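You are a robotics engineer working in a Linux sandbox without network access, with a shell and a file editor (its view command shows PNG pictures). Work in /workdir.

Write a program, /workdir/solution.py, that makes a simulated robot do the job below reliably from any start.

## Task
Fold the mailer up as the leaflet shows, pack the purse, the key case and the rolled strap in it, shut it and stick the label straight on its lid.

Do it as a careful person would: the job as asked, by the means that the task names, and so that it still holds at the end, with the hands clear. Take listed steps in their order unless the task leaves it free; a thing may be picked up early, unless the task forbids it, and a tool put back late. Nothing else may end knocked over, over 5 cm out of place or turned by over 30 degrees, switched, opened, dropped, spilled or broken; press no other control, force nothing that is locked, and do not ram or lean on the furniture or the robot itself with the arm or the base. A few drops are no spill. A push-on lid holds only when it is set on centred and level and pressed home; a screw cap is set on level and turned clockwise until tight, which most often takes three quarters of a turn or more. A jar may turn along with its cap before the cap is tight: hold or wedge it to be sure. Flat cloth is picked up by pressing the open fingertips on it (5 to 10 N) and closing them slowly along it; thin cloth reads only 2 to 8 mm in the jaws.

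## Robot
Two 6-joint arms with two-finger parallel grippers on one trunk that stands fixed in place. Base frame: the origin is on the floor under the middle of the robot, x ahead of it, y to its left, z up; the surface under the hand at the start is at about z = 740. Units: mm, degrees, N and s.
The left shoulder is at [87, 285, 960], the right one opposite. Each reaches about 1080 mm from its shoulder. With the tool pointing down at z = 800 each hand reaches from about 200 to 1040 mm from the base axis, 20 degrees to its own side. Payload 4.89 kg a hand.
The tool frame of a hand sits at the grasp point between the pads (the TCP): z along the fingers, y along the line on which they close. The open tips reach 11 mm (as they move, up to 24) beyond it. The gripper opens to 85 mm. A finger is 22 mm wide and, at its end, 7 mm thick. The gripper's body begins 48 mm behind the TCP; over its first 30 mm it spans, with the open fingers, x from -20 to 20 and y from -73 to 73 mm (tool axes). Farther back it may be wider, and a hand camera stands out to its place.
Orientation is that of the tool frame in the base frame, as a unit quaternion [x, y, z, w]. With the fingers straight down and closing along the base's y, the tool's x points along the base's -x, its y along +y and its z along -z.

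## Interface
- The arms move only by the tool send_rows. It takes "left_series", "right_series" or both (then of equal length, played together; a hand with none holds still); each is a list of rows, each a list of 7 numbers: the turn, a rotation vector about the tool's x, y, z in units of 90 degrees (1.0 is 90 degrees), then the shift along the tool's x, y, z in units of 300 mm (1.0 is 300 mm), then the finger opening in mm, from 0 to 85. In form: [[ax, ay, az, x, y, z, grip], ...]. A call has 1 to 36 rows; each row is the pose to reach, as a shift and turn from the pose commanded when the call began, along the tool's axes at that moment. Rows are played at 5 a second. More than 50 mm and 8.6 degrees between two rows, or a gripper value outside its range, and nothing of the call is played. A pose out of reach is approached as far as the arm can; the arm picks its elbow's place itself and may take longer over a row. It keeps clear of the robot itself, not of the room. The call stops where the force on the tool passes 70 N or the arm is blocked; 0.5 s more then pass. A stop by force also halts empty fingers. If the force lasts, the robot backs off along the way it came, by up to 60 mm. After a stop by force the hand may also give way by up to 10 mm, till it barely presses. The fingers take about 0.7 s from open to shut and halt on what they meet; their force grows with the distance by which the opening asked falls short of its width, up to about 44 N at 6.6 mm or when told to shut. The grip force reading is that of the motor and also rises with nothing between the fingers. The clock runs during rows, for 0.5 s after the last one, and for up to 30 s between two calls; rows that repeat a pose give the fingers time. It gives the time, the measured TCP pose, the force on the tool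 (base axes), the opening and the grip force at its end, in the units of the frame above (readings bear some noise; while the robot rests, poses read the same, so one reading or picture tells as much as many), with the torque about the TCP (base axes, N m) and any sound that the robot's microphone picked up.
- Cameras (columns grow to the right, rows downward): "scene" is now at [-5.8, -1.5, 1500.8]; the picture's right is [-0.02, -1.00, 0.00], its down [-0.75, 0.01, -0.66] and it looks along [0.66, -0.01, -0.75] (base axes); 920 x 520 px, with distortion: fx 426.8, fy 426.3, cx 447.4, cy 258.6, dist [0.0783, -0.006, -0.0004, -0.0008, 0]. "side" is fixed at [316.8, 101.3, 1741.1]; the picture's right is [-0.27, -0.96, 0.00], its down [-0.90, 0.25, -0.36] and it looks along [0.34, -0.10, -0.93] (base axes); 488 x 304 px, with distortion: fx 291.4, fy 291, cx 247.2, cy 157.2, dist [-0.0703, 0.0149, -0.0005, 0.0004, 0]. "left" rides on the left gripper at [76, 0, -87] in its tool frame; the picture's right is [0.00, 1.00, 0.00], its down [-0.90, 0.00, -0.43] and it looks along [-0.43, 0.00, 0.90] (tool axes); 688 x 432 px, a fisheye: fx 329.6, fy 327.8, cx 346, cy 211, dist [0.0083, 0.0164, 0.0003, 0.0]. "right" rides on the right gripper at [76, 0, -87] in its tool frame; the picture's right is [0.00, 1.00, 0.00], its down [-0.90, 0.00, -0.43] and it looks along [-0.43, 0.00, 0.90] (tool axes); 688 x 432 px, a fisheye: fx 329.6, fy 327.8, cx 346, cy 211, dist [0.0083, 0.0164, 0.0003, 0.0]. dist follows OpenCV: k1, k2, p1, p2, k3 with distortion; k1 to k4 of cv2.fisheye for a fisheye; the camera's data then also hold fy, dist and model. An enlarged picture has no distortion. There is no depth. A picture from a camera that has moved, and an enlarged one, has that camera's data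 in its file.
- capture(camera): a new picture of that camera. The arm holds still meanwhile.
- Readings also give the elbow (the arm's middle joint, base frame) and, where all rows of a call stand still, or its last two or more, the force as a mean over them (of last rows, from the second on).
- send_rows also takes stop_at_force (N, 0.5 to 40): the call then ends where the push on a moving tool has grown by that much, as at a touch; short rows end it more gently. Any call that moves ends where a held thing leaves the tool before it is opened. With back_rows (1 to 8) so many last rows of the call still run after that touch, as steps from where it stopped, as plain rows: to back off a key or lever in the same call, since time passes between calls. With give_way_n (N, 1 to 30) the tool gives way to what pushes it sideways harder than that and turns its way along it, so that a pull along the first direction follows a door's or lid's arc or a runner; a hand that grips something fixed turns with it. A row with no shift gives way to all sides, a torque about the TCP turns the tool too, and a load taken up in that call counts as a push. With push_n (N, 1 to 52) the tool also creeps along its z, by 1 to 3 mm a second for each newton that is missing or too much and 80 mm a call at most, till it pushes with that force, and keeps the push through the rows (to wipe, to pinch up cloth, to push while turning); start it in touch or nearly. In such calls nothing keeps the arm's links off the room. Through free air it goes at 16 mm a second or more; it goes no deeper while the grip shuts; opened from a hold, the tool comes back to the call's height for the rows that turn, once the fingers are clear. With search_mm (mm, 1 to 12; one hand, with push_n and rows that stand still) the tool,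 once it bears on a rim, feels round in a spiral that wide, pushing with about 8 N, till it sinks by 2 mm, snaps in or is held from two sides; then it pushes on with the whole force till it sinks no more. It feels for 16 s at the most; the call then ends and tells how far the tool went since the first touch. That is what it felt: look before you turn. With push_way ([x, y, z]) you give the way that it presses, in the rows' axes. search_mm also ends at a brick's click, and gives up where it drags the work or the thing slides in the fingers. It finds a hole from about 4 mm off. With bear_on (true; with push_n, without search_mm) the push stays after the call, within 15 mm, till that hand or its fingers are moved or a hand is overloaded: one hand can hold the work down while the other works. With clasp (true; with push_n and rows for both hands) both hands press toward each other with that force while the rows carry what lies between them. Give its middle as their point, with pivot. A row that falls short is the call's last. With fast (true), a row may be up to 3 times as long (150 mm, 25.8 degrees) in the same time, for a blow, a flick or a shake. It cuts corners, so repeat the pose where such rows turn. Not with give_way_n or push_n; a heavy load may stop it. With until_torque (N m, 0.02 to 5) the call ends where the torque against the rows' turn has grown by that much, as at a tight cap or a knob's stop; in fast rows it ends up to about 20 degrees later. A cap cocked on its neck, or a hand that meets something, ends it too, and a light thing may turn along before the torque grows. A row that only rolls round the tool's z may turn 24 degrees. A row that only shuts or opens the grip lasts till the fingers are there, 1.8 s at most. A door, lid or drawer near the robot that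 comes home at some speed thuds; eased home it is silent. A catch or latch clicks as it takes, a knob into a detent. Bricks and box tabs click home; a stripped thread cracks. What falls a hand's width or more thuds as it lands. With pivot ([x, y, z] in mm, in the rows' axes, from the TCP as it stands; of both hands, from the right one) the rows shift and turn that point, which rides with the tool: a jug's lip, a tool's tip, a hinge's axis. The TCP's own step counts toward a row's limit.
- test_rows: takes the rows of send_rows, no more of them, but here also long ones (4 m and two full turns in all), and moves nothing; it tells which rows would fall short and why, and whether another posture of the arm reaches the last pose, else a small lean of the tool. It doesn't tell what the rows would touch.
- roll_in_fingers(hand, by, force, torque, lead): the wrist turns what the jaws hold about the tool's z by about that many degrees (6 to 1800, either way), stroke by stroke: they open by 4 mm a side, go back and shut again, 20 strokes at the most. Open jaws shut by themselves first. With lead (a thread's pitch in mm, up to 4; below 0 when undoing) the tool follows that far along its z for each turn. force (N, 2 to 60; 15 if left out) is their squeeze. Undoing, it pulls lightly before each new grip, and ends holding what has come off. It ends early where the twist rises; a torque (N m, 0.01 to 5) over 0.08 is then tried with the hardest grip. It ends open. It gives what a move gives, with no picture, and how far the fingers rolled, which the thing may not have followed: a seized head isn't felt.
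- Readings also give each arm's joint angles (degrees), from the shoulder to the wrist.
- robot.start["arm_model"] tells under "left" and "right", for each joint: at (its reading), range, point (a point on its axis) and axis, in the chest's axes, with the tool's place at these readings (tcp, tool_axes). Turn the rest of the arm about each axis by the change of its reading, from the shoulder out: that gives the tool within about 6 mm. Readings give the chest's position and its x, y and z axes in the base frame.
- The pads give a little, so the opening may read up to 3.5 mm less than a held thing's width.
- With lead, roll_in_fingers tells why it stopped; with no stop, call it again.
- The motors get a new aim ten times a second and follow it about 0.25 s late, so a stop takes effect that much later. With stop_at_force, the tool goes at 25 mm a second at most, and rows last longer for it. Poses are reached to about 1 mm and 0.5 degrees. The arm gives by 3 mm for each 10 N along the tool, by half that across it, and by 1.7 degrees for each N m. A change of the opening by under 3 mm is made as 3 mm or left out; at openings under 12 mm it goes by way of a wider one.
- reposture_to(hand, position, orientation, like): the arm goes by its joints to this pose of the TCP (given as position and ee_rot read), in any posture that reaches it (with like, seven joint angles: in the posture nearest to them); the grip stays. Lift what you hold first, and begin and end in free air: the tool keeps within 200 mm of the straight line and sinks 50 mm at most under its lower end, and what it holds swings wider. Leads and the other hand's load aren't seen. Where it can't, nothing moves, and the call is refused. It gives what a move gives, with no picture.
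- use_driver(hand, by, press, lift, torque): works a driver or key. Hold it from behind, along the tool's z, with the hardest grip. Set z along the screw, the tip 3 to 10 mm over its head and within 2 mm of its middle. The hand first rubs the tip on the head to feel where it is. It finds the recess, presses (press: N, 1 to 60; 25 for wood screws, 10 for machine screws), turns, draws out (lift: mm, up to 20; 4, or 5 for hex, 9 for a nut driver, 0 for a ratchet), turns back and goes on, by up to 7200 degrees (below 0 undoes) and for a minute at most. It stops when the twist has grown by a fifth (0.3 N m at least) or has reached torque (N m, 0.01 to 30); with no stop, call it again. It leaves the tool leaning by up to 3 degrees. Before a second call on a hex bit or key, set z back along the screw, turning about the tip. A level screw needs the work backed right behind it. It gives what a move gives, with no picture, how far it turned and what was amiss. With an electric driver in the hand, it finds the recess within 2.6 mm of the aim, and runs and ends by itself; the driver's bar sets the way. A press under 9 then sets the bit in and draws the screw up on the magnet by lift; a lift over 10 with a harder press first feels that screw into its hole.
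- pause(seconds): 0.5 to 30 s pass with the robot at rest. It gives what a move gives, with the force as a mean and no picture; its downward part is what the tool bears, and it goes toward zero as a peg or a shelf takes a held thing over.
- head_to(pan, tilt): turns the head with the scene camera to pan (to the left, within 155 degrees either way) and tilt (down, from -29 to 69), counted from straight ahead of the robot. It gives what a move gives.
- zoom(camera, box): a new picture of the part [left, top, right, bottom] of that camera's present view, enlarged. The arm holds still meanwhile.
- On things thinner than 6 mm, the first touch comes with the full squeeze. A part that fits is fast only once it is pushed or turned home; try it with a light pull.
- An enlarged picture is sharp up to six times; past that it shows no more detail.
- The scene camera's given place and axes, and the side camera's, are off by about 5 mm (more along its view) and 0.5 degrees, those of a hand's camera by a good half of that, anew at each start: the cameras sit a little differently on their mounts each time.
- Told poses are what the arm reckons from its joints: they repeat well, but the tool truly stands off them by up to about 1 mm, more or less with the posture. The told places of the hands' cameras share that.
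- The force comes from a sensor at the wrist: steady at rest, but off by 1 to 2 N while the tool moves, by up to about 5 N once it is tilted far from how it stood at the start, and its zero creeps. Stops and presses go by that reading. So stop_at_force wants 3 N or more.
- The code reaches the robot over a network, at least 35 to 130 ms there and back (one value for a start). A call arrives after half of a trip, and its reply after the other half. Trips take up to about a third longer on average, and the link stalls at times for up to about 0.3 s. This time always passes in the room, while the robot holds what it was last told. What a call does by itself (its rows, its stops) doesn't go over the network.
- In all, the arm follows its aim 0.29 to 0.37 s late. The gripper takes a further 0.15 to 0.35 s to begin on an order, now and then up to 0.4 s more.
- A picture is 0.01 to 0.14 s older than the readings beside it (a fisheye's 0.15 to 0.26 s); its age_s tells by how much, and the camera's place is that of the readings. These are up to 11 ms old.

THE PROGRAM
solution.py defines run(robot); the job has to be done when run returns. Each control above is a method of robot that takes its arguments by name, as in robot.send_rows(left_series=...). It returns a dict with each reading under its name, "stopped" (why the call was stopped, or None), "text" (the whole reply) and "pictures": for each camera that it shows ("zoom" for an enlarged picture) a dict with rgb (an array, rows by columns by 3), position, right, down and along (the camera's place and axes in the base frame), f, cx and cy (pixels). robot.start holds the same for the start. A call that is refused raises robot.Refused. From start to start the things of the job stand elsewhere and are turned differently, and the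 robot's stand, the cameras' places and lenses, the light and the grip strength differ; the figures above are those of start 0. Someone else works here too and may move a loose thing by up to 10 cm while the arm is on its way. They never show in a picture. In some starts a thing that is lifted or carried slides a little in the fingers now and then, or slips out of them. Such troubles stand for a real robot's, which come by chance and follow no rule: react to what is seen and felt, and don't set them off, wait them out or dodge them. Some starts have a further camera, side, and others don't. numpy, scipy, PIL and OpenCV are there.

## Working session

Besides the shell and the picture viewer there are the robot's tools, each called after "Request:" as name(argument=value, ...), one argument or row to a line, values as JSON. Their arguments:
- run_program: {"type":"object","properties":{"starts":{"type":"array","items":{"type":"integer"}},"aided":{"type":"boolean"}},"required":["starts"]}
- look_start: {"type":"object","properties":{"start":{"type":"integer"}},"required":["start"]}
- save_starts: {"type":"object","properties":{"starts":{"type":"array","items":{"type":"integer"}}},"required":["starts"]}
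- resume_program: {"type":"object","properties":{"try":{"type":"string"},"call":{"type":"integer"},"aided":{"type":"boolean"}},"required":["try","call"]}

Start 0 reads:
clock: 0.0
left_position: [516.7, 373.4, 1053.4]
left_ee_rot: [0.0, 1.0, 0.0, 0.0]
left_force: [0.0, 0.0, 0.0]
left_wrist_torque: [0.0, 0.0, 0.0]
left_grip_width: 85.3
left_gripper_force: 0.1
left_joint angles: [-11.1, -5.8, 0.0, 108.7, 102.9, 90.0, -11.1]
left_elbow: [19.2, 404.9, 1382.9]
right_position: [615.9, -178.5, 1022.1]
right_ee_rot: [-0.001, 1.0, 0.001, 0.0]
right_force: [0.0, 0.0, 0.0]
right_wrist_torque: [0.0, 0.0, 0.0]
right_grip_width: 85.3
right_gripper_force: 0.1
right_joint angles: [10.7, 15.5, 0.0, 90.2, 105.7, 89.9, 10.6]
right_elbow: [169.9, -392.2, 1370.0]
chest position: [0.0, 0.2, 960.0]
chest axes: [[1.0, 0.0, 0.0], [0.0, 1.0, 0.0], [0.0, 0.0, 1.0]]
head pan, tilt: [-1.0, 49.0]
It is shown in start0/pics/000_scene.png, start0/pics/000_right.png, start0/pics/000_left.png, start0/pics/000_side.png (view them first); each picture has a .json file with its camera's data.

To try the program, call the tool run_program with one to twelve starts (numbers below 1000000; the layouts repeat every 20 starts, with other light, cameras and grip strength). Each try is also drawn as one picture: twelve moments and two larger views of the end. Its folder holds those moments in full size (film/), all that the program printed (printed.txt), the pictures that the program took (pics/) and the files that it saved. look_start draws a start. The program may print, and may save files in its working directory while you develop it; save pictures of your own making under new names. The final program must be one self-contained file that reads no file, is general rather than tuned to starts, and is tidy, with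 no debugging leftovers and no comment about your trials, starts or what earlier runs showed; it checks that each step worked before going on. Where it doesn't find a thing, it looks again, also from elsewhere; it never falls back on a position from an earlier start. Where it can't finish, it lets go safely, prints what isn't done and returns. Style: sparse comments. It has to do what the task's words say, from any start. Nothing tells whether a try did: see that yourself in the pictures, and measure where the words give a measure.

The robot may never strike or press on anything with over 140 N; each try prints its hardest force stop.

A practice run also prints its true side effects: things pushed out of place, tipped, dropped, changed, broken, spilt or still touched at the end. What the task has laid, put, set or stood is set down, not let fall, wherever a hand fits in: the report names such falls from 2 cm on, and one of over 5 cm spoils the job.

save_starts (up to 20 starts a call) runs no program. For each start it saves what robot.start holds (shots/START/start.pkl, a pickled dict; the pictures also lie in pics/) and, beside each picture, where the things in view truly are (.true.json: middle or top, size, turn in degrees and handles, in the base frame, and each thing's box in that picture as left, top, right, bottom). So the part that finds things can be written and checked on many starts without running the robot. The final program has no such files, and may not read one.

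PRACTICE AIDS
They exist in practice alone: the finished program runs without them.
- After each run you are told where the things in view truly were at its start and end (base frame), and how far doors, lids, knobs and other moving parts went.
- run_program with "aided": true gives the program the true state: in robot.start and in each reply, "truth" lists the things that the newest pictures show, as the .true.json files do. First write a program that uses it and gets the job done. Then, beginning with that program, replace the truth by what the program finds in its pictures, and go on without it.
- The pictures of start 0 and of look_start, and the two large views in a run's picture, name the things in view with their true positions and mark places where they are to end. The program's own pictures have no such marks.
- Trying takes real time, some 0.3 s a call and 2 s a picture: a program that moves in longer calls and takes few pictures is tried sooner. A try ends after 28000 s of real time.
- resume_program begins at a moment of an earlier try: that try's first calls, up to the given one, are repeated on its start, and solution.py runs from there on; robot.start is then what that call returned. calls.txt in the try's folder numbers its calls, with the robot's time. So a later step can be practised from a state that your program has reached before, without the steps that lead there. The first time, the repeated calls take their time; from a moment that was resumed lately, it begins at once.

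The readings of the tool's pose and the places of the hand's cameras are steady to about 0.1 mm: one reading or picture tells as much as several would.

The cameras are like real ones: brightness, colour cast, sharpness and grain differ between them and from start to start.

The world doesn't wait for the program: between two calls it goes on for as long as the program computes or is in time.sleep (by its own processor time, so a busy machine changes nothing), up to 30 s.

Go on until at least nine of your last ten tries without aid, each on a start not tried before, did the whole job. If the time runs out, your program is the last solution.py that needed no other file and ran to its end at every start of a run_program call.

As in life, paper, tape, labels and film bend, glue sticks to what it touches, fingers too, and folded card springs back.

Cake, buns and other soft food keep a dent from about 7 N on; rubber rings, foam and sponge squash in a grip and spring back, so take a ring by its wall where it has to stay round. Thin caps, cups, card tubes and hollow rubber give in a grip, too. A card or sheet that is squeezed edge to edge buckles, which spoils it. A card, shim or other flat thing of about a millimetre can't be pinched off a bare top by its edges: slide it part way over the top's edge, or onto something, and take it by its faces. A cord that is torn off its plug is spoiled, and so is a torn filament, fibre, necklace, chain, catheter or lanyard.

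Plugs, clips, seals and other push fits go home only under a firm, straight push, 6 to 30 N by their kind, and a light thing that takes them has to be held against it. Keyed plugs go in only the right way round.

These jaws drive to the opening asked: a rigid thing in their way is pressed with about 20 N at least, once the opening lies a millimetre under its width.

```bash
cd /workdir; ls -laR . | head -50; cat start0/pics/*.json; nproc; free -g; python3 -V
```

```text
.:
total 16
drwxr-xr-x  4 agent agent 4096 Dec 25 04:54 .
drwxr-xr-x 22 root  root  4096 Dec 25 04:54 ..
drwxr-xr-x  2 agent agent 4096 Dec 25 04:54 pics
drwxr-xr-x  3 agent agent 4096 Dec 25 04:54 start0

./pics:
total 8
drwxr-xr-x 2 agent agent 4096 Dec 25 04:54 .
drwxr-xr-x 4 agent agent 4096 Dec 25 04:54 ..

./start0:
total 12
drwxr-xr-x 3 agent agent 4096 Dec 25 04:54 .
drwxr-xr-x 4 agent agent 4096 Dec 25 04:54 ..
drwxr-xr-x 2 agent agent 4096 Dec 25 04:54 pics

./start0/pics:
total 1720
drwxr-xr-x 2 agent agent   4096 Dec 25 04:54 .
drwxr-xr-x 3 agent agent   4096 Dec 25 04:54 ..
-rw-r--r-- 1 agent agent    266 Jan  1  1970 000_left.json
-rw-r--r-- 1 agent agent 340148 Jan  1  1970 000_left.png
-rw-r--r-- 1 agent agent    264 Jan  1  1970 000_right.json
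-rw-r--r-- 1 agent agent 433483 Jan  1  1970 000_right.png
-rw-r--r-- 1 agent agent    274 Jan  1  1970 000_scene.json
-rw-r--r-- 1 agent agent 708489 Jan  1  1970 000_scene.png
-rw-r--r-- 1 agent agent    275 Jan  1  1970 000_side.json
-rw-r--r-- 1 agent agent 246961 Jan  1  1970 000_side.png
{"position": [440.2, 373.4, 1140.0], "right": [-0.0014, 1.0, -0.0002], "down": [0.9023, 0.0013, 0.4311], "along": [0.4311, 0.0004, -0.9023], "f": 329.6, "cx": 346.0, "cy": 211.0, "fy": 327.8, "dist": [0.0083, 0.0164, 0.0003, 0.0], "model": "fisheye", "age_s": 0.171}{"position": [539.0, -178.1, 1109.0], "right": [-0.002, 1.0, 0.0018], "down": [0.9021, 0.001, 0.4315], "along": [0.4315, 0.0025, -0.9021], "f": 329.6, "cx": 346.0, "cy": 211.0, "fy": 327.8, "dist": [0.0083, 0.0164, 0.0003, 0.0], "model": "fisheye", "age_s": 0.192}{"position": [-5.8, -1.5, 1500.8], "right": [-0.0181, -0.9998, 0.0], "down": [-0.7542, 0.0137, -0.6565], "along": [0.6563, -0.0119, -0.7544], "f": 426.8, "cx": 447.4, "cy": 258.6, "fy": 426.3, "dist": [0.0783, -0.006, -0.0004, -0.0008, 0], "model": "radial", "age_s": 0.118}{"position": [316.8, 101.3, 1741.1], "right": [-0.2693, -0.963, 0.0], "down": [-0.8993, 0.2515, -0.3577], "along": [0.3444, -0.0963, -0.9339], "f": 291.4, "cx": 247.2, "cy": 157.2, "fy": 291.0, "dist": [-0.0703, 0.0149, -0.0005, 0.0004, 0], "model": "radial", "age_s": 0.118}2
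               total        used        free      shared  buff/cache   available
Mem:               3           0           3           0           0           3
Swap:              0           0           0
Python 3.13.15
```

View /workdir/start0/pics/000_scene.png

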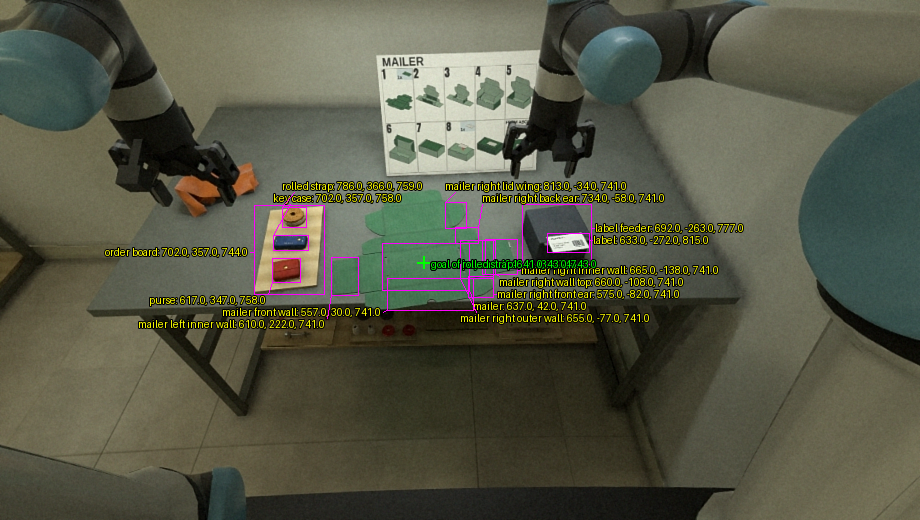

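View /workdir/start0/pics/000_right.png

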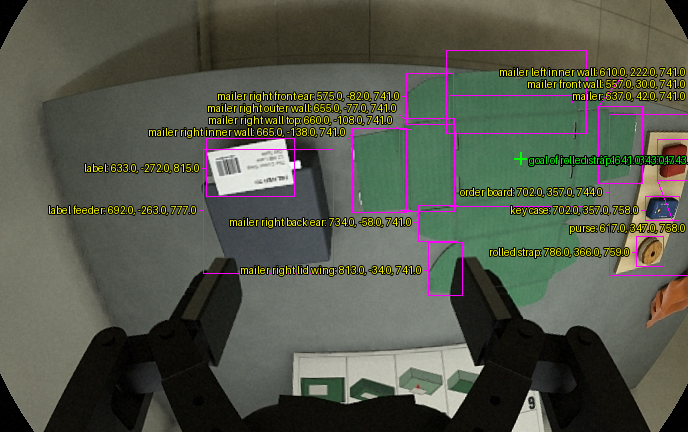

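View /workdir/start0/pics/000_left.png

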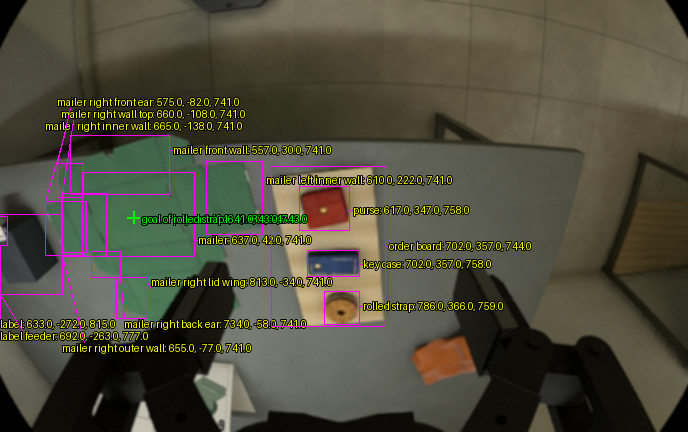

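View /workdir/start0/pics/000_side.png

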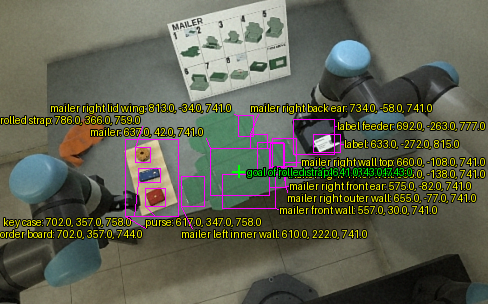

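Request:
save_starts(
  starts=[0,1,2,3,4,5,6,7,8,9,10,11,12,13,14,15,16,17,18,19],
)

```text
shots/0: start.pkl, pics/000_scene.true.json, pics/000_right.true.json, pics/000_left.true.json, pics/000_side.true.json
shots/1: start.pkl, pics/000_scene.true.json, pics/000_right.true.json, pics/000_left.true.json, pics/000_side.true.json
shots/2: start.pkl, pics/000_scene.true.json, pics/000_right.true.json, pics/000_left.true.json, pics/000_side.true.json
shots/3: start.pkl, pics/000_scene.true.json, pics/000_right.true.json, pics/000_left.true.json, pics/000_side.true.json
shots/4: start.pkl, pics/000_scene.true.json, pics/000_right.true.json, pics/000_left.true.json, pics/000_side.true.json
shots/5: start.pkl, pics/000_scene.true.json, pics/000_right.true.json, pics/000_left.true.json, pics/000_side.true.json
shots/6: start.pkl, pics/000_scene.true.json, pics/000_right.true.json, pics/000_left.true.json, pics/000_side.true.json
shots/7: start.pkl, pics/000_scene.true.json, pics/000_right.true.json, pics/000_left.true.json, pics/000_side.true.json
shots/8: start.pkl, pics/000_scene.true.json, pics/000_right.true.json, pics/000_left.true.json, pics/000_side.true.json
shots/9: start.pkl, pics/000_scene.true.json, pics/000_right.true.json, pics/000_left.true.json, pics/000_side.true.json
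shots/10: start.pkl, pics/000_scene.true.json, pics/000_right.true.json, pics/000_left.true.json, pics/000_side.true.json
shots/11: start.pkl, pics/000_scene.true.json, pics/000_right.true.json, pics/000_left.true.json, pics/000_side.true.json
shots/12: start.pkl, pics/000_scene.true.json, pics/000_right.true.json, pics/000_left.true.json, pics/000_side.true.json
shots/13: start.pkl, pics/000_scene.true.json, pics/000_right.true.json, pics/000_left.true.json, pics/000_side.true.json
shots/14: start.pkl, pics/000_scene.true.json, pics/000_right.true.json, pics/000_left.true.json, pics/000_side.true.json
shots/15: start.pkl, pics/000_scene.true.json, pics/000_right.true.json, pics/000_left.true.json, pics/000_side.true.json
shots/16: start.pkl, pics/000_scene.true.json, pics/000_right.true.json, pics/000_left.true.json, pics/000_side.true.json
shots/17: start.pkl, pics/000_scene.true.json, pics/000_right.true.json, pics/000_left.true.json, pics/000_side.true.json
shots/18: start.pkl, pics/000_scene.true.json, pics/000_right.true.json, pics/000_left.true.json, pics/000_side.true.json
shots/19: start.pkl, pics/000_scene.true.json, pics/000_right.true.json, pics/000_left.true.json, pics/000_side.true.json
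```

```bash
cd /workdir; ls -R shots/0; cat shots/0/pics/000_scene.true.json; echo; python3 -c "
import pickle
s=pickle.load(open('shots/0/start.pkl','rb'))
for k,v in s.items():
    if k=='pictures':
        for c,p in v.items(): print(c,{a:(b if a!='rgb' else b.shape) for a,b in p.items()})
    else: print(k,':',v)
"
```

```text
shots/0:
pics
start.pkl

shots/0/pics:
000_left.json
000_left.png
000_left.true.json
000_right.json
000_right.png
000_right.true.json
000_scene.json
000_scene.png
000_scene.true.json
000_side.json
000_side.png
000_side.true.json
{"time_s": 0.0, "things": [{"name": "mailer", "centre": [637.0, 42.0, 741.0], "size": [186.0, 108.0, 3.0], "yaw": -81.0, "tilt": 0, "foot_top_z": [740.0, 743.0], "box": [382, 243, 469, 290]}, {"name": "purse", "centre": [617.0, 347.0, 758.0], "size": [56.0, 50.0, 19.0], "yaw": -77.0, "tilt": 0, "foot_top_z": [749.0, 767.0], "box": [272, 258, 300, 282]}, {"name": "mailer inside", "top": [641.0, 43.0, 743.0], "size": [142.0, 81.0], "yaw": -81.0}, {"name": "key case", "centre": [702.0, 357.0, 758.0], "size": [72.0, 34.0, 18.0], "yaw": -88.0, "tilt": 0, "foot_top_z": [749.0, 767.0], "box": [273, 235, 308, 250]}, {"name": "rolled strap", "centre": [786.0, 366.0, 759.0], "size": [52.0, 52.0, 20.0], "yaw": 97.0, "tilt": 0, "foot_top_z": [749.0, 769.0], "box": [282, 207, 306, 227]}, {"name": "label", "centre": [633.0, -272.0, 815.0], "size": [80.0, 46.0, 0.0], "yaw": -82.0, "tilt": 0, "foot_top_z": [815.0, 816.0], "box": [547, 233, 589, 252]}, {"name": "label feeder", "centre": [692.0, -263.0, 777.0], "size": [120.0, 118.0, 75.0], "yaw": -82.0, "tilt": 0, "foot_top_z": [740.0, 815.0], "box": [522, 204, 591, 264]}, {"name": "mailer right inner wall", "centre": [665.0, -138.0, 741.0], "handles": [[668.0, -157.0, 741.0]], "moves":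 "turns", "axis": [-0.99, -0.15, 0.0], "pivot": [661.0, -111.0, 741.0], "now": 0.0, "shut_open": [90.0, 0.0], "box": [485, 239, 517, 274]}, {"name": "mailer right wall top", "centre": [660.0, -108.0, 741.0], "moves": "turns", "axis": [-0.99, -0.15, 0.0], "pivot": [660.0, -104.0, 741.0], "now": 0.0, "shut_open": [90.0, 0.0], "box": [482, 240, 495, 274]}, {"name": "mailer right front ear", "centre": [575.0, -82.0, 741.0], "handles": [[582.0, -100.0, 741.0]], "moves": "turns", "axis": [-0.99, -0.15, 0.0], "pivot": [570.0, -59.0, 741.0], "now": -0.0, "shut_open": [90.0, 0.0], "box": [468, 276, 493, 297]}, {"name": "mailer right outer wall", "centre": [655.0, -77.0, 741.0], "moves": "turns", "axis": [-0.99, -0.15, 0.0], "pivot": [651.0, -50.0, 741.0], "now": -0.0, "shut_open": [90.0, 0.0], "box": [460, 240, 493, 278]}, {"name": "mailer right back ear", "centre": [734.0, -58.0, 741.0], "handles": [[733.0, -77.0, 741.0]], "moves": "turns", "axis": [-0.99, -0.15, 0.0], "pivot": [732.0, -34.0, 741.0], "now": 0.0, "shut_open": [90.0, 0.0], "box": [455, 227, 478, 243]}, {"name": "mailer front wall", "centre": [557.0, 30.0, 741.0], "moves": "turns", "axis": [-0.15, 0.99, 0.0], "pivot": [584.0, 34.0, 741.0], "now": -0.0, "shut_open": [90.0, 0.0], "box": [387, 278, 473, 310]}, {"name": "mailer left inner wall", "centre": [610.0, 222.0, 741.0], "handles": [[607.0, 241.0, 741.0]], "moves": "turns", "axis": [0.99, 0.15, 0.0], "pivot": [614.0, 196.0, 741.0], "now": 0.0, "shut_open": [90.0, 0.0], "box": [331, 257, 358, 295]}, {"name": "order board", "centre": [702.0, 357.0, 744.0], "size": [130.0, 260.0, 9.0], "yaw": -83.0, "tilt": 0, "foot_top_z": [740.0, 749.0], "box": [254, 205, 324, 294]}, {"name": "mailer right lid wing", "centre": [813.0, -34.0, 741.0], "handles": [[827.0, -50.0, 741.0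]], "moves": "turns", "axis": [-0.99, -0.15, 0.0], "pivot": [808.0, -15.0, 741.0], "now": 0.0, "shut_open": [90.0, 0.0], "box": [445, 202, 466, 228]}]}
stopped : None
text : clock: 0.0
left_position: [516.7, 373.4, 1053.4]
left_ee_rot: [0.0, 1.0, 0.0, 0.0]
left_force: [0.0, 0.0, 0.0]
left_wrist_torque: [0.0, 0.0, 0.0]
left_grip_width: 85.3
left_gripper_force: 0.1
left_joint angles: [-11.1, -5.8, 0.0, 108.7, 102.9, 90.0, -11.1]
left_elbow: [19.2, 404.9, 1382.9]
right_position: [615.9, -178.5, 1022.1]
right_ee_rot: [-0.001, 1.0, 0.001, 0.0]
right_force: [0.0, 0.0, 0.0]
right_wrist_torque: [0.0, 0.0, 0.0]
right_grip_width: 85.3
right_gripper_force: 0.1
right_joint angles: [10.7, 15.5, 0.0, 90.2, 105.7, 89.9, 10.6]
right_elbow: [169.9, -392.2, 1370.0]
chest position: [0.0, 0.2, 960.0]
chest axes: [[1.0, 0.0, 0.0], [0.0, 1.0, 0.0], [0.0, 0.0, 1.0]]
head pan, tilt: [-1.0, 49.0]
clock : 0.0
left_position : [516.7, 373.4, 1053.4]
left_ee_rot : [0.0, 1.0, 0.0, 0.0]
left_force : [0.0, 0.0, 0.0]
left_wrist_torque : [0.0, 0.0, 0.0]
left_grip_width : 85.3
left_gripper_force : 0.1
left_joint angles : [-11.1, -5.8, 0.0, 108.7, 102.9, 90.0, -11.1]
left_elbow : [19.2, 404.9, 1382.9]
right_position : [615.9, -178.5, 1022.1]
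right_ee_rot : [-0.001, 1.0, 0.001, 0.0]
right_force : [0.0, 0.0, 0.0]
right_wrist_torque : [0.0, 0.0, 0.0]
right_grip_width : 85.3
right_gripper_force : 0.1
right_joint angles : [10.7, 15.5, 0.0, 90.2, 105.7, 89.9, 10.6]
right_elbow : [169.9, -392.2, 1370.0]
chest position : [0.0, 0.2, 960.0]
chest axes : [[1.0, 0.0, 0.0], [0.0, 1.0, 0.0], [0.0, 0.0, 1.0]]
head pan, tilt : [-1.0, 49.0]
scene {'position': array([-5.8000e+00, -1.5000e+00,  1.5008e+03]), 'right': array([-0.0181, -0.9998,  0.    ]), 'down': array([-0.7542,  0.0137, -0.6565]), 'along': array([ 0.6563, -0.0119, -0.7544]), 'f': 426.8, 'cx': 447.4, 'cy': 258.6, 'fy': 426.3, 'dist': array([ 0.0783, -0.006 , -0.0004, -0.0008,  0.    ]), 'model': 'radial', 'age_s': 0.118, 'rgb': (520, 920, 3)}
right {'position': array([ 539. , -178.1, 1109. ]), 'right': array([-0.002 ,  1.    ,  0.0018]), 'down': array([0.9021, 0.001 , 0.4315]), 'along': array([ 0.4315,  0.0025, -0.9021]), 'f': 329.6, 'cx': 346.0, 'cy': 211.0, 'fy': 327.8, 'dist': array([0.0083, 0.0164, 0.0003, 0.    ]), 'model': 'fisheye', 'age_s': 0.192, 'rgb': (432, 688, 3)}
left {'position': array([ 440.2,  373.4, 1140. ]), 'right': array([-1.4e-03,  1.0e+00, -2.0e-04]), 'down': array([0.9023, 0.0013, 0.4311]), 'along': array([ 4.311e-01,  4.000e-04, -9.023e-01]), 'f': 329.6, 'cx': 346.0, 'cy': 211.0, 'fy': 327.8, 'dist': array([0.0083, 0.0164, 0.0003, 0.    ]), 'model': 'fisheye', 'age_s': 0.171, 'rgb': (432, 688, 3)}
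side {'position': array([ 316.8,  101.3, 1741.1]), 'right': array([-0.2693, -0.963 ,  0.    ]), 'down': array([-0.8993,  0.2515, -0.3577]), 'along': array([ 0.3444, -0.0963, -0.9339]), 'f': 291.4, 'cx': 247.2, 'cy': 157.2, 'fy': 291.0, 'dist': array([-0.0703,  0.0149, -0.0005,  0.0004,  0.    ]), 'model': 'radial', 'age_s': 0.118, 'rgb': (304, 488, 3)}
arm_model : {'left': {'at': [-11.14, -5.83, 0.0, 108.72, 102.89, 90.02, -11.12], 'range': [[-170.0, 170.0], [-95.0, 112.0], [0.0, 0.0], [2.0, 164.0], [-66.0, 273.0], [-170.0, 170.0], [-175.0, 175.0]], 'point': [[60.0, 420.0, 0.0], [86.7, 284.6, 0.0], [86.7, 284.6, 0.0], [19.0, 404.8, 422.8], [393.9, 478.6, 335.3], [418.5, 354.0, 335.3], [516.6, 373.4, 235.3]], 'axis': [[0.0, 0.0, -1.0], [-0.1933, 0.9811, 0.0], [0.0, 0.0, 0.0], [-0.1933, 0.9811, 0.0], [0.1933, -0.9811, 0.0], [0.9811, 0.1933, -0.0001], [0.0002, -0.0003, 1.0]], 'slides': [False, False, False, False, False, False, False], 'tcp': [516.5, 373.4, 93.3], 'tool_axes': [[-1.0, -0.0005, 0.0002], [-0.0005, 1.0, 0.0003], [-0.0002, 0.0003, -1.0]]}, 'right': {'at': [10.66, 15.45, 0.0, 90.17, 105.68, 89.88, 10.59], 'range': [[-170.0, 170.0], [-95.0, 112.0], [0.0, 0.0], [2.0, 164.0], [-66.0, 273.0], [-170.0, 170.0], [-175.0, 175.0]], 'point': [[60.0, -420.0, 0.0], [34.5, -284.4, 0.0], [34.5, -284.4, 0.0], [170.0, -392.2, 409.6], [541.0, -322.4, 304.1], [517.5, -197.6, 304.1], [615.8, -178.8, 204.2]], 'axis': [[0.0, 0.0, 1.0], [-0.1849, 0.9828, 0.0], [0.0, 0.0, 0.0], [-0.1849, 0.9828, 0.0], [0.1849, -0.9828, 0.0], [-0.9828, -0.1849, -0.001], [0.0006, 0.0023, -1.0]], 'slides': [False, False, False, False, False, False, False], 'tcp': [615.9, -178.5, 62.1], 'tool_axes': [[-1.0, -0.0012, -0.0006], [-0.0012, 1.0, 0.0023], [0.0006, 0.0023, -1.0]]}}
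```

```bash
cd /workdir; python3 -c "
from PIL import Image
for g in range(4):
    W=Image.new('RGB',(1840,1560))
    for i in range(6):
        k=g*6+i
        if k>=20: break
        im=Image.open(f'shots/{k}/pics/000_scene.png').convert('RGB')
        W.paste(im,((i%2)*920,(i//2)*520))
    W.save(f'pics/ov{g}.png')
"; pip list 2>/dev/null
```

```text
(no output)
```

View /workdir/pics/ov0.png

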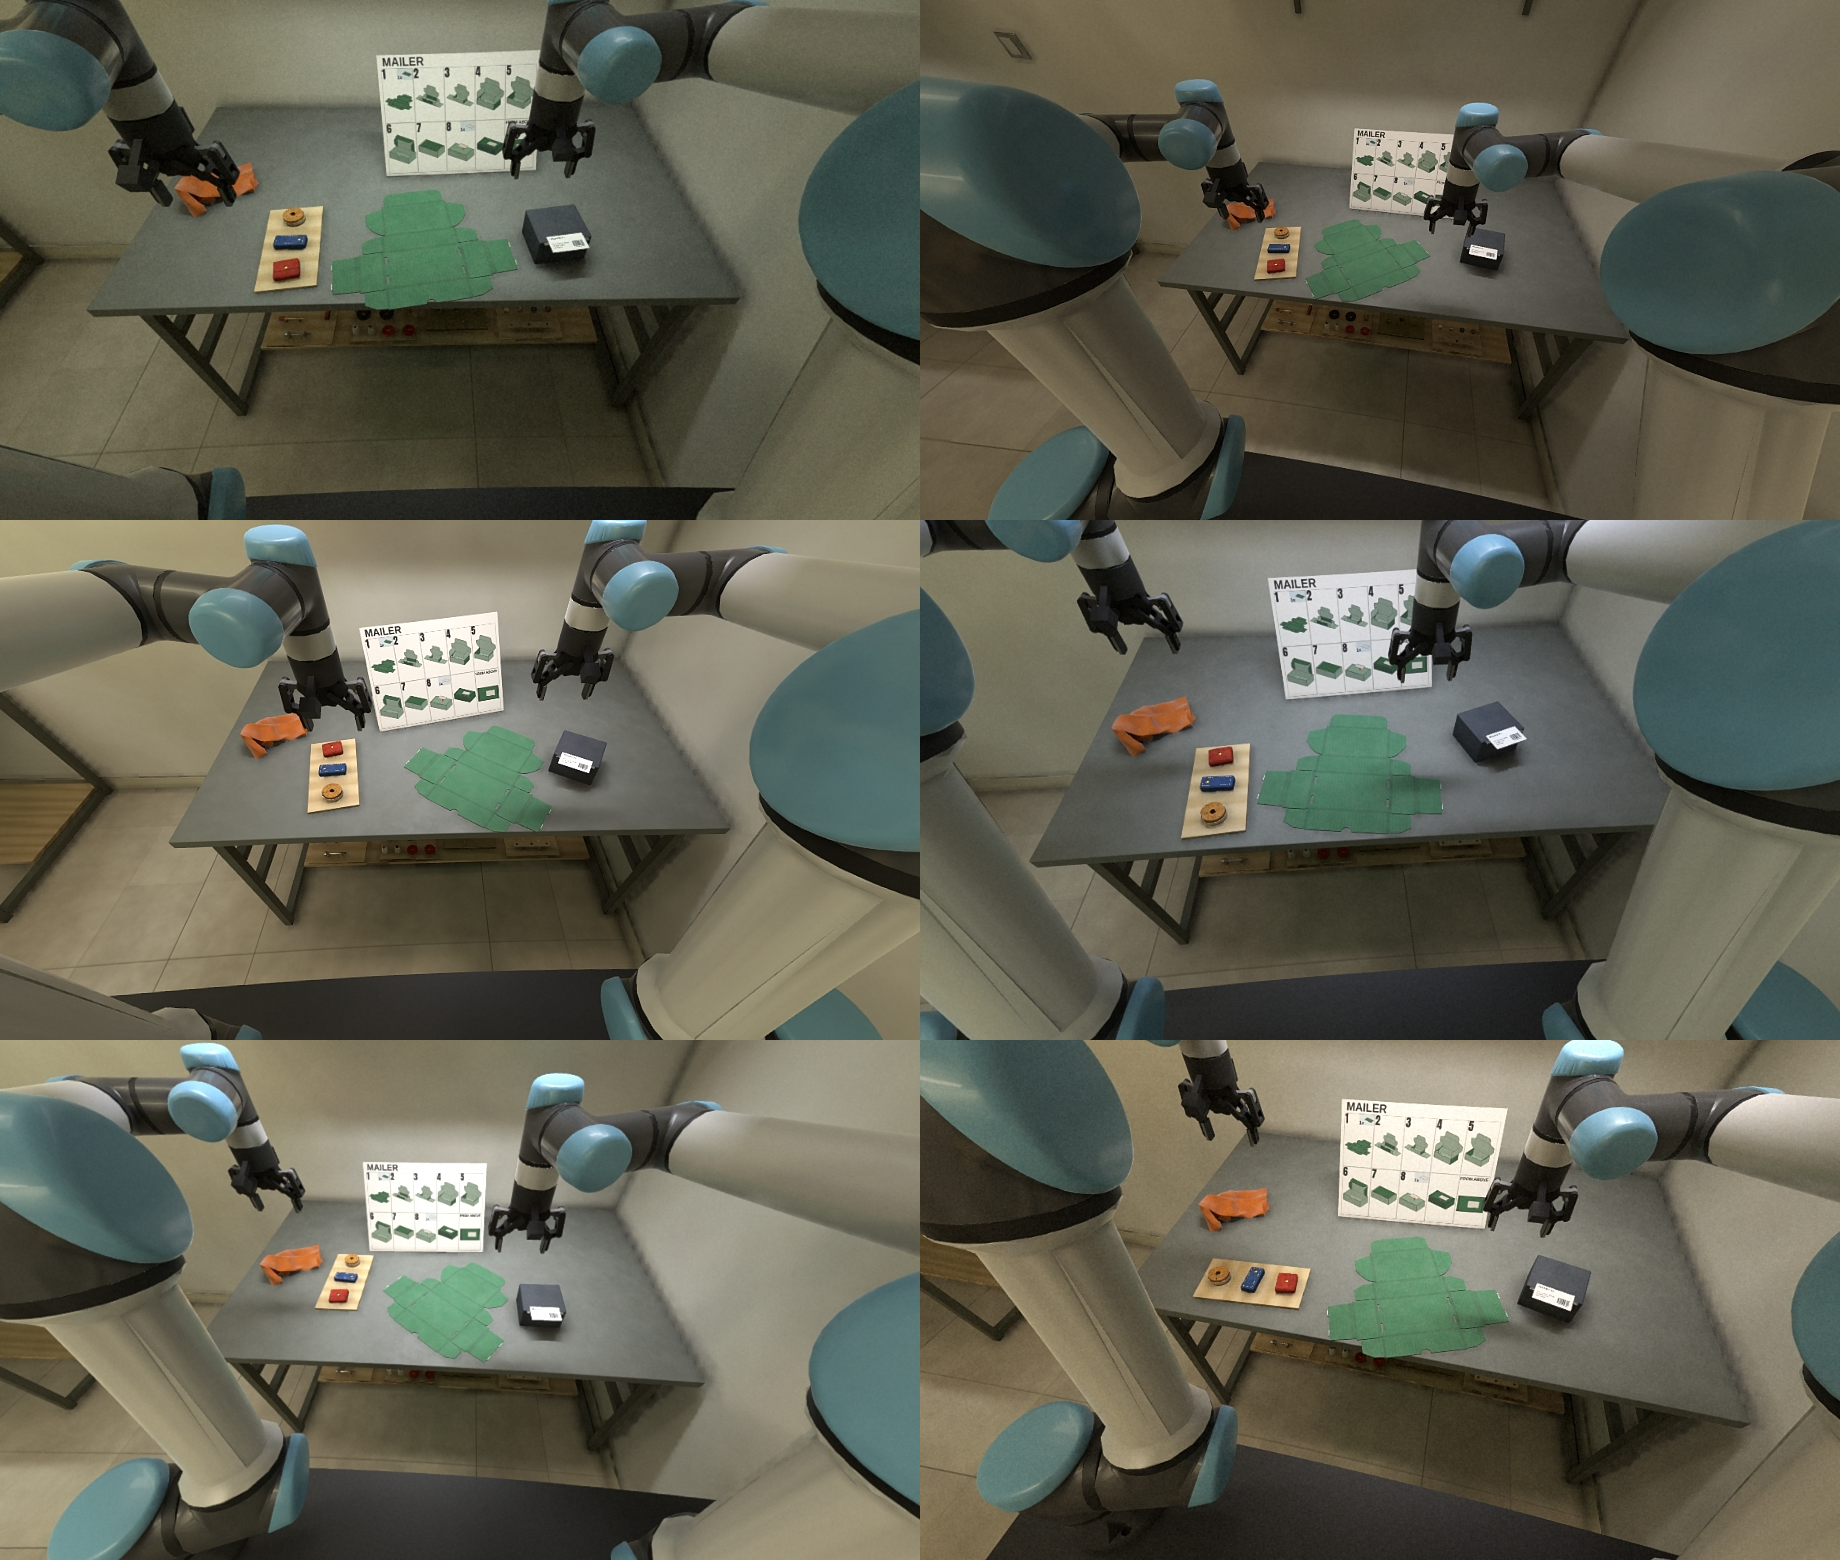

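```bash
cd /workdir; cat > truthsum.py <<'E'
import json,glob,pickle
for k in range(20):
    T={}
    for f in glob.glob(f'shots/{k}/pics/*.true.json'):
        for t in json.load(open(f))['things']: T[t['name']]=t
    s=pickle.load(open(f'shots/{k}/start.pkl','rb'))
    print(k, 'side' in s, s['left_position'], s['right_position'], s['chest position'], s['head pan, tilt'])
    for n in ['mailer','mailer inside','purse','key case','rolled strap','label','label feeder','order board']:
        t=T.get(n)
        if t: print('   ',n,t.get('centre',t.get('top')),t['size'],t['yaw'])
    print('   ',[n for n in T if n not in ['mailer','mailer inside','purse','key case','rolled strap','label','label feeder','order board'] and not n.startswith('mailer')])
E
python3 truthsum.py
```

```text
0 False [516.7, 373.4, 1053.4] [615.9, -178.5, 1022.1] [0.0, 0.2, 960.0] [-1.0, 49.0]
    mailer [637.0, 42.0, 741.0] [186.0, 108.0, 3.0] -81.0
    mailer inside [641.0, 43.0, 743.0] [142.0, 81.0] -81.0
    purse [617.0, 347.0, 758.0] [56.0, 50.0, 19.0] -77.0
    key case [702.0, 357.0, 758.0] [72.0, 34.0, 18.0] -88.0
    rolled strap [786.0, 366.0, 759.0] [52.0, 52.0, 20.0] 97.0
    label [633.0, -272.0, 815.0] [80.0, 46.0, 0.0] -82.0
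    label feeder [692.0, -263.0, 777.0] [120.0, 118.0, 75.0] -82.0
    order board [702.0, 357.0, 744.0] [130.0, 260.0, 9.0] -83.0
    []
1 False [610.6, 433.7, 1012.5] [676.6, -94.3, 977.3] [-0.0, -0.0, 960.0] [9.3, 43.9]
    mailer [743.0, 129.0, 741.0] [186.0, 108.0, 3.0] -54.0
    mailer inside [746.0, 131.0, 743.0] [142.0, 81.0] -54.0
    purse [686.0, 429.0, 758.0] [56.0, 50.0, 19.0] -70.0
    key case [769.0, 449.0, 758.0] [72.0, 34.0, 18.0] -81.0
    rolled strap [851.0, 470.0, 759.0] [52.0, 52.0, 20.0] 104.0
    label [788.0, -222.0, 815.0] [80.0, 46.0, 0.0] -101.0
    label feeder [847.0, -234.0, 777.0] [120.0, 118.0, 75.0] -101.0
    order board [769.0, 449.0, 744.0] [130.0, 260.0, 9.0] -76.0
    []
2 False [529.0, 185.7, 1060.9] [623.2, -273.3, 1054.3] [-0.0, -0.2, 960.0] [-2.6, 48.8]
    mailer [637.0, -108.0, 741.0] [186.0, 108.0, 3.0] -124.0
    mailer inside [641.0, -111.0, 743.0] [142.0, 81.0] -124.0
    purse [776.0, 301.0, 758.0] [56.0, 50.0, 19.0] 106.0
    key case [693.0, 287.0, 758.0] [72.0, 34.0, 18.0] 95.0
    rolled strap [609.0, 272.0, 759.0] [52.0, 52.0, 20.0] -80.0
    label [649.0, -373.0, 815.0] [80.0, 46.0, 0.0] -119.0
    label feeder [702.0, -402.0, 777.0] [120.0, 118.0, 75.0] -119.0
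    order board [693.0, 287.0, 744.0] [130.0, 260.0, 9.0] 100.0
    []
3 False [694.3, 352.1, 1046.4] [632.2, -164.0, 1009.2] [-0.1, -0.1, 959.9] [-4.2, 50.9]
    mailer [564.0, -8.0, 741.0] [186.0, 108.0, 3.0] -98.0
    mailer inside [567.0, -8.0, 743.0] [142.0, 81.0] -98.0
    purse [680.0, 302.0, 758.0] [56.0, 50.0, 19.0] 100.0
    key case [595.0, 295.0, 758.0] [72.0, 34.0, 18.0] 89.0
    rolled strap [510.0, 288.0, 759.0] [52.0, 52.0, 20.0] -86.0
    label [642.0, -375.0, 815.0] [80.0, 46.0, 0.0] -70.0
    label feeder [698.0, -355.0, 777.0] [120.0, 118.0, 75.0] -70.0
    order board [595.0, 295.0, 744.0] [130.0, 260.0, 9.0] 94.0
    []
4 False [668.7, 452.1, 1067.5] [545.5, -127.4, 1070.5] [-0.0, -0.0, 959.9] [3.6, 47.9]
    mailer [619.0, 61.0, 741.0] [186.0, 108.0, 3.0] -128.0
    mailer inside [622.0, 58.0, 743.0] [142.0, 81.0] -128.0
    purse [660.0, 383.0, 758.0] [56.0, 50.0, 19.0] -84.0
    key case [745.0, 384.0, 758.0] [72.0, 34.0, 18.0] -95.0
    rolled strap [830.0, 385.0, 759.0] [52.0, 52.0, 20.0] 90.0
    label [576.0, -242.0, 815.0] [80.0, 46.0, 0.0] -90.0
    label feeder [636.0, -241.0, 777.0] [120.0, 118.0, 75.0] -90.0
    order board [745.0, 384.0, 744.0] [130.0, 260.0, 9.0] -90.0
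    ['flannel']
5 False [658.3, 436.9, 1072.3] [609.3, -146.5, 991.8] [-0.1, 0.2, 959.9] [12.3, 52.1]
    mailer [550.0, 15.0, 741.0] [186.0, 108.0, 3.0] -70.0
    mailer inside [554.0, 16.0, 743.0] [142.0, 81.0] -70.0
    purse [561.0, 342.0, 758.0] [56.0, 50.0, 19.0] 11.0
    key case [554.0, 426.0, 758.0] [72.0, 34.0, 18.0] 0.0
    rolled strap [548.0, 511.0, 759.0] [52.0, 52.0, 20.0] -175.0
    label [607.0, -271.0, 815.0] [80.0, 46.0, 0.0] -106.0
    label feeder [665.0, -287.0, 777.0] [120.0, 118.0, 75.0] -106.0
    []
6 False [531.8, 381.5, 980.5] [649.5, -107.3, 994.1] [-0.1, -0.1, 959.9] [1.1, 49.1]
    mailer [594.0, 2.0, 741.0] [186.0, 108.0, 3.0] -100.0
    mailer inside [598.0, 2.0, 743.0] [142.0, 81.0] -100.0
    purse [576.0, 299.0, 758.0] [56.0, 50.0, 19.0] -83.0
    key case [661.0, 301.0, 758.0] [72.0, 34.0, 18.0] -94.0
    rolled strap [746.0, 303.0, 759.0] [52.0, 52.0, 20.0] 91.0
    label [705.0, -266.0, 815.0] [80.0, 46.0, 0.0] -110.0
    label feeder [762.0, -286.0, 777.0] [120.0, 118.0, 75.0] -110.0
    order board [661.0, 301.0, 744.0] [130.0, 260.0, 9.0] -89.0
    []
7 False [620.0, 458.7, 984.1] [640.9, -202.8, 1010.1] [0.1, 0.1, 960.1] [7.9, 46.5]
    mailer [651.0, 22.0, 741.0] [186.0, 108.0, 3.0] -88.0
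    mailer inside [655.0, 22.0, 743.0] [142.0, 81.0] -88.0
    purse [669.0, 380.0, 758.0] [56.0, 50.0, 19.0] -87.0
    key case [754.0, 376.0, 758.0] [72.0, 34.0, 18.0] -98.0
    rolled strap [839.0, 372.0, 759.0] [52.0, 52.0, 20.0] 87.0
    label [688.0, -280.0, 815.0] [80.0, 46.0, 0.0] -76.0
    label feeder [746.0, -265.0, 777.0] [120.0, 118.0, 75.0] -76.0
    order board [754.0, 376.0, 744.0] [130.0, 260.0, 9.0] -93.0
    ['flannel']
8 False [673.5, 319.0, 997.6] [527.8, -188.9, 1045.0] [-0.2, -0.0, 960.0] [-10.4, 44.6]
    mailer [672.0, -120.0, 741.0] [186.0, 108.0, 3.0] -95.0
    mailer inside [676.0, -120.0, 743.0] [142.0, 81.0] -95.0
    purse [753.0, 269.0, 758.0] [56.0, 50.0, 19.0] -90.0
    key case [837.0, 260.0, 758.0] [72.0, 34.0, 18.0] -101.0
    rolled strap [922.0, 252.0, 759.0] [52.0, 52.0, 20.0] 84.0
    label [773.0, -428.0, 815.0] [80.0, 46.0, 0.0] -102.0
    order board [837.0, 260.0, 744.0] [130.0, 260.0, 9.0] -96.0
    ['flannel']
9 False [540.3, 391.2, 1005.2] [552.4, -89.5, 1078.3] [-0.0, -0.1, 960.0] [5.1, 48.6]
    mailer [579.0, 62.0, 741.0] [186.0, 108.0, 3.0] -82.0
    mailer inside [583.0, 63.0, 743.0] [142.0, 81.0] -82.0
    purse [606.0, 460.0, 758.0] [56.0, 50.0, 19.0] -103.0
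    key case [687.0, 433.0, 758.0] [72.0, 34.0, 18.0] -114.0
    rolled strap [768.0, 406.0, 759.0] [52.0, 52.0, 20.0] 71.0
    label [588.0, -226.0, 815.0] [80.0, 46.0, 0.0] -96.0
    label feeder [648.0, -233.0, 777.0] [120.0, 118.0, 75.0] -96.0
    order board [687.0, 433.0, 744.0] [130.0, 260.0, 9.0] -109.0
    []
10 False [560.4, 361.4, 1002.7] [587.6, -81.5, 1039.1] [0.2, 0.1, 960.1] [-4.7, 50.5]
    mailer [632.0, 38.0, 741.0] [186.0, 108.0, 3.0] -85.0
    mailer inside [636.0, 39.0, 743.0] [142.0, 81.0] -85.0
    purse [753.0, 323.0, 758.0] [56.0, 50.0, 19.0] 80.0
    key case [671.0, 346.0, 758.0] [72.0, 34.0, 18.0] 69.0
    rolled strap [589.0, 370.0, 759.0] [52.0, 52.0, 20.0] -106.0
    label [674.0, -359.0, 815.0] [80.0, 46.0, 0.0] -79.0
    order board [671.0, 346.0, 744.0] [130.0, 260.0, 9.0] 74.0
    []
11 False [418.5, 465.3, 1067.0] [643.4, -64.8, 978.3] [0.0, 0.0, 960.1] [5.1, 48.8]
    mailer [639.0, 181.0, 741.0] [186.0, 108.0, 3.0] -127.0
    mailer inside [642.0, 179.0, 743.0] [142.0, 81.0] -127.0
    purse [747.0, 443.0, 758.0] [56.0, 50.0, 19.0] 96.0
    key case [662.0, 443.0, 758.0] [72.0, 34.0, 18.0] 85.0
    rolled strap [577.0, 444.0, 759.0] [52.0, 52.0, 20.0] -90.0
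    label [596.0, -219.0, 815.0] [80.0, 46.0, 0.0] -103.0
    label feeder [655.0, -232.0, 777.0] [120.0, 118.0, 75.0] -103.0
    []
12 False [579.4, 385.5, 1049.4] [595.2, -204.0, 1064.5] [-0.0, -0.0, 959.9] [-2.3, 53.6]
    mailer [482.0, -22.0, 741.0] [186.0, 108.0, 3.0] -84.0
    mailer inside [486.0, -21.0, 743.0] [142.0, 81.0] -84.0
    purse [493.0, 284.0, 758.0] [56.0, 50.0, 19.0] -75.0
    key case [578.0, 297.0, 758.0] [72.0, 34.0, 18.0] -86.0
    rolled strap [662.0, 309.0, 759.0] [52.0, 52.0, 20.0] 99.0
    label [510.0, -365.0, 815.0] [80.0, 46.0, 0.0] -90.0
    label feeder [570.0, -365.0, 777.0] [120.0, 118.0, 75.0] -90.0
    order board [578.0, 297.0, 744.0] [130.0, 260.0, 9.0] -81.0
    ['flannel']
13 False [608.5, 457.7, 1033.2] [613.2, -174.9, 1079.2] [0.2, 0.0, 959.9] [-1.6, 47.0]
    mailer [625.0, -47.0, 741.0] [186.0, 108.0, 3.0] -78.0
    mailer inside [629.0, -46.0, 743.0] [142.0, 81.0] -78.0
    purse [793.0, 372.0, 758.0] [56.0, 50.0, 19.0] 100.0
    key case [708.0, 366.0, 758.0] [72.0, 34.0, 18.0] 89.0
    rolled strap [623.0, 361.0, 759.0] [52.0, 52.0, 20.0] -86.0
    label [719.0, -238.0, 815.0] [80.0, 46.0, 0.0] -126.0
    label feeder [768.0, -273.0, 777.0] [120.0, 118.0, 75.0] -126.0
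    order board [708.0, 366.0, 744.0] [130.0, 260.0, 9.0] 94.0
    ['flannel']
14 False [463.2, 393.4, 1043.7] [554.8, -80.1, 1023.5] [0.0, 0.0, 960.0] [0.9, 46.9]
    mailer [684.0, 69.0, 741.0] [186.0, 108.0, 3.0] -105.0
    mailer inside [688.0, 68.0, 743.0] [142.0, 81.0] -105.0
    purse [702.0, 385.0, 758.0] [56.0, 50.0, 19.0] -81.0
    key case [787.0, 389.0, 758.0] [72.0, 34.0, 18.0] -92.0
    rolled strap [872.0, 394.0, 759.0] [52.0, 52.0, 20.0] 93.0
    label [752.0, -240.0, 815.0] [80.0, 46.0, 0.0] -94.0
    label feeder [811.0, -244.0, 777.0] [120.0, 118.0, 75.0] -94.0
    []
15 False [610.2, 383.6, 982.4] [557.8, -53.6, 1067.3] [0.2, -0.0, 960.2] [1.7, 49.3]
    mailer [632.0, 46.0, 741.0] [186.0, 108.0, 3.0] -106.0
    mailer inside [636.0, 45.0, 743.0] [142.0, 81.0] -106.0
    purse [711.0, 411.0, 758.0] [56.0, 50.0, 19.0] 93.0
    key case [626.0, 416.0, 758.0] [72.0, 34.0, 18.0] 82.0
    rolled strap [541.0, 421.0, 759.0] [52.0, 52.0, 20.0] -93.0
    label [670.0, -239.0, 815.0] [80.0, 46.0, 0.0] -112.0
    order board [626.0, 416.0, 744.0] [130.0, 260.0, 9.0] 87.0
    []
16 False [567.3, 242.7, 1028.3] [592.6, -194.7, 1013.9] [-0.0, 0.0, 960.0] [-4.8, 53.9]
    mailer [500.0, -76.0, 741.0] [186.0, 108.0, 3.0] -103.0
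    mailer inside [504.0, -77.0, 743.0] [142.0, 81.0] -103.0
    purse [466.0, 251.0, 758.0] [56.0, 50.0, 19.0] -67.0
    key case [547.0, 275.0, 758.0] [72.0, 34.0, 18.0] -78.0
    rolled strap [628.0, 300.0, 759.0] [52.0, 52.0, 20.0] 107.0
    label [593.0, -388.0, 815.0] [80.0, 46.0, 0.0] -91.0
    label feeder [653.0, -389.0, 777.0] [120.0, 118.0, 75.0] -91.0
    order board [547.0, 275.0, 744.0] [130.0, 260.0, 9.0] -73.0
    []
17 False [611.6, 351.4, 1065.9] [534.3, -170.0, 1041.4] [-0.0, 0.0, 960.1] [-0.7, 46.8]
    mailer [621.0, -69.0, 741.0] [186.0, 108.0, 3.0] -94.0
    mailer inside [625.0, -70.0, 743.0] [142.0, 81.0] -94.0
    purse [830.0, 273.0, 758.0] [56.0, 50.0, 19.0] 99.0
    key case [745.0, 269.0, 758.0] [72.0, 34.0, 18.0] 88.0
    rolled strap [660.0, 264.0, 759.0] [52.0, 52.0, 20.0] -87.0
    label [707.0, -266.0, 815.0] [80.0, 46.0, 0.0] -120.0
    label feeder [759.0, -296.0, 777.0] [120.0, 118.0, 75.0] -120.0
    order board [745.0, 269.0, 744.0] [130.0, 260.0, 9.0] 93.0
    []
18 False [555.3, 414.2, 1008.9] [607.1, -147.3, 1049.8] [0.2, -0.1, 960.0] [5.4, 47.1]
    mailer [597.0, 71.0, 741.0] [186.0, 108.0, 3.0] -84.0
    mailer inside [601.0, 71.0, 743.0] [142.0, 81.0] -84.0
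    purse [822.0, 329.0, 758.0] [56.0, 50.0, 19.0] 74.0
    key case [743.0, 361.0, 758.0] [72.0, 34.0, 18.0] 63.0
    rolled strap [665.0, 393.0, 759.0] [52.0, 52.0, 20.0] -112.0
    label [627.0, -300.0, 815.0] [80.0, 46.0, 0.0] -91.0
    label feeder [687.0, -302.0, 777.0] [120.0, 118.0, 75.0] -91.0
    order board [743.0, 361.0, 744.0] [130.0, 260.0, 9.0] 68.0
    []
19 False [596.1, 312.8, 986.2] [642.1, -176.7, 994.0] [0.1, 0.0, 959.9] [1.6, 47.5]
    mailer [697.0, -22.0, 741.0] [186.0, 108.0, 3.0] -123.0
    mailer inside [700.0, -24.0, 743.0] [142.0, 81.0] -123.0
    purse [722.0, 445.0, 758.0] [56.0, 50.0, 19.0] 176.0
    key case [707.0, 361.0, 758.0] [72.0, 34.0, 18.0] 165.0
    rolled strap [692.0, 278.0, 759.0] [52.0, 52.0, 20.0] -10.0
    label [666.0, -299.0, 815.0] [80.0, 46.0, 0.0] -126.0
    label feeder [715.0, -334.0, 777.0] [120.0, 118.0, 75.0] -126.0
    order board [707.0, 361.0, 744.0] [130.0, 260.0, 9.0] 170.0
    []
```

```bash
cd /workdir; cat > solution.py <<'E'
import numpy as np
def run(robot):
    print([m for m in dir(robot) if not m.startswith('_')])
    print(robot.start.keys())
    for t in robot.start.get('truth',[]): print(t)
    for box in ([370,45,545,185],[375,60,460,120],[450,55,540,120],[380,115,470,180],[450,115,540,180],[320,180,530,315],[510,195,600,270],[245,195,335,300]):
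        r=robot.zoom(camera='scene',box=box)
    print(r['text'])
    print(r['pictures']['zoom'].keys())
E
```

```text
(no output)
```

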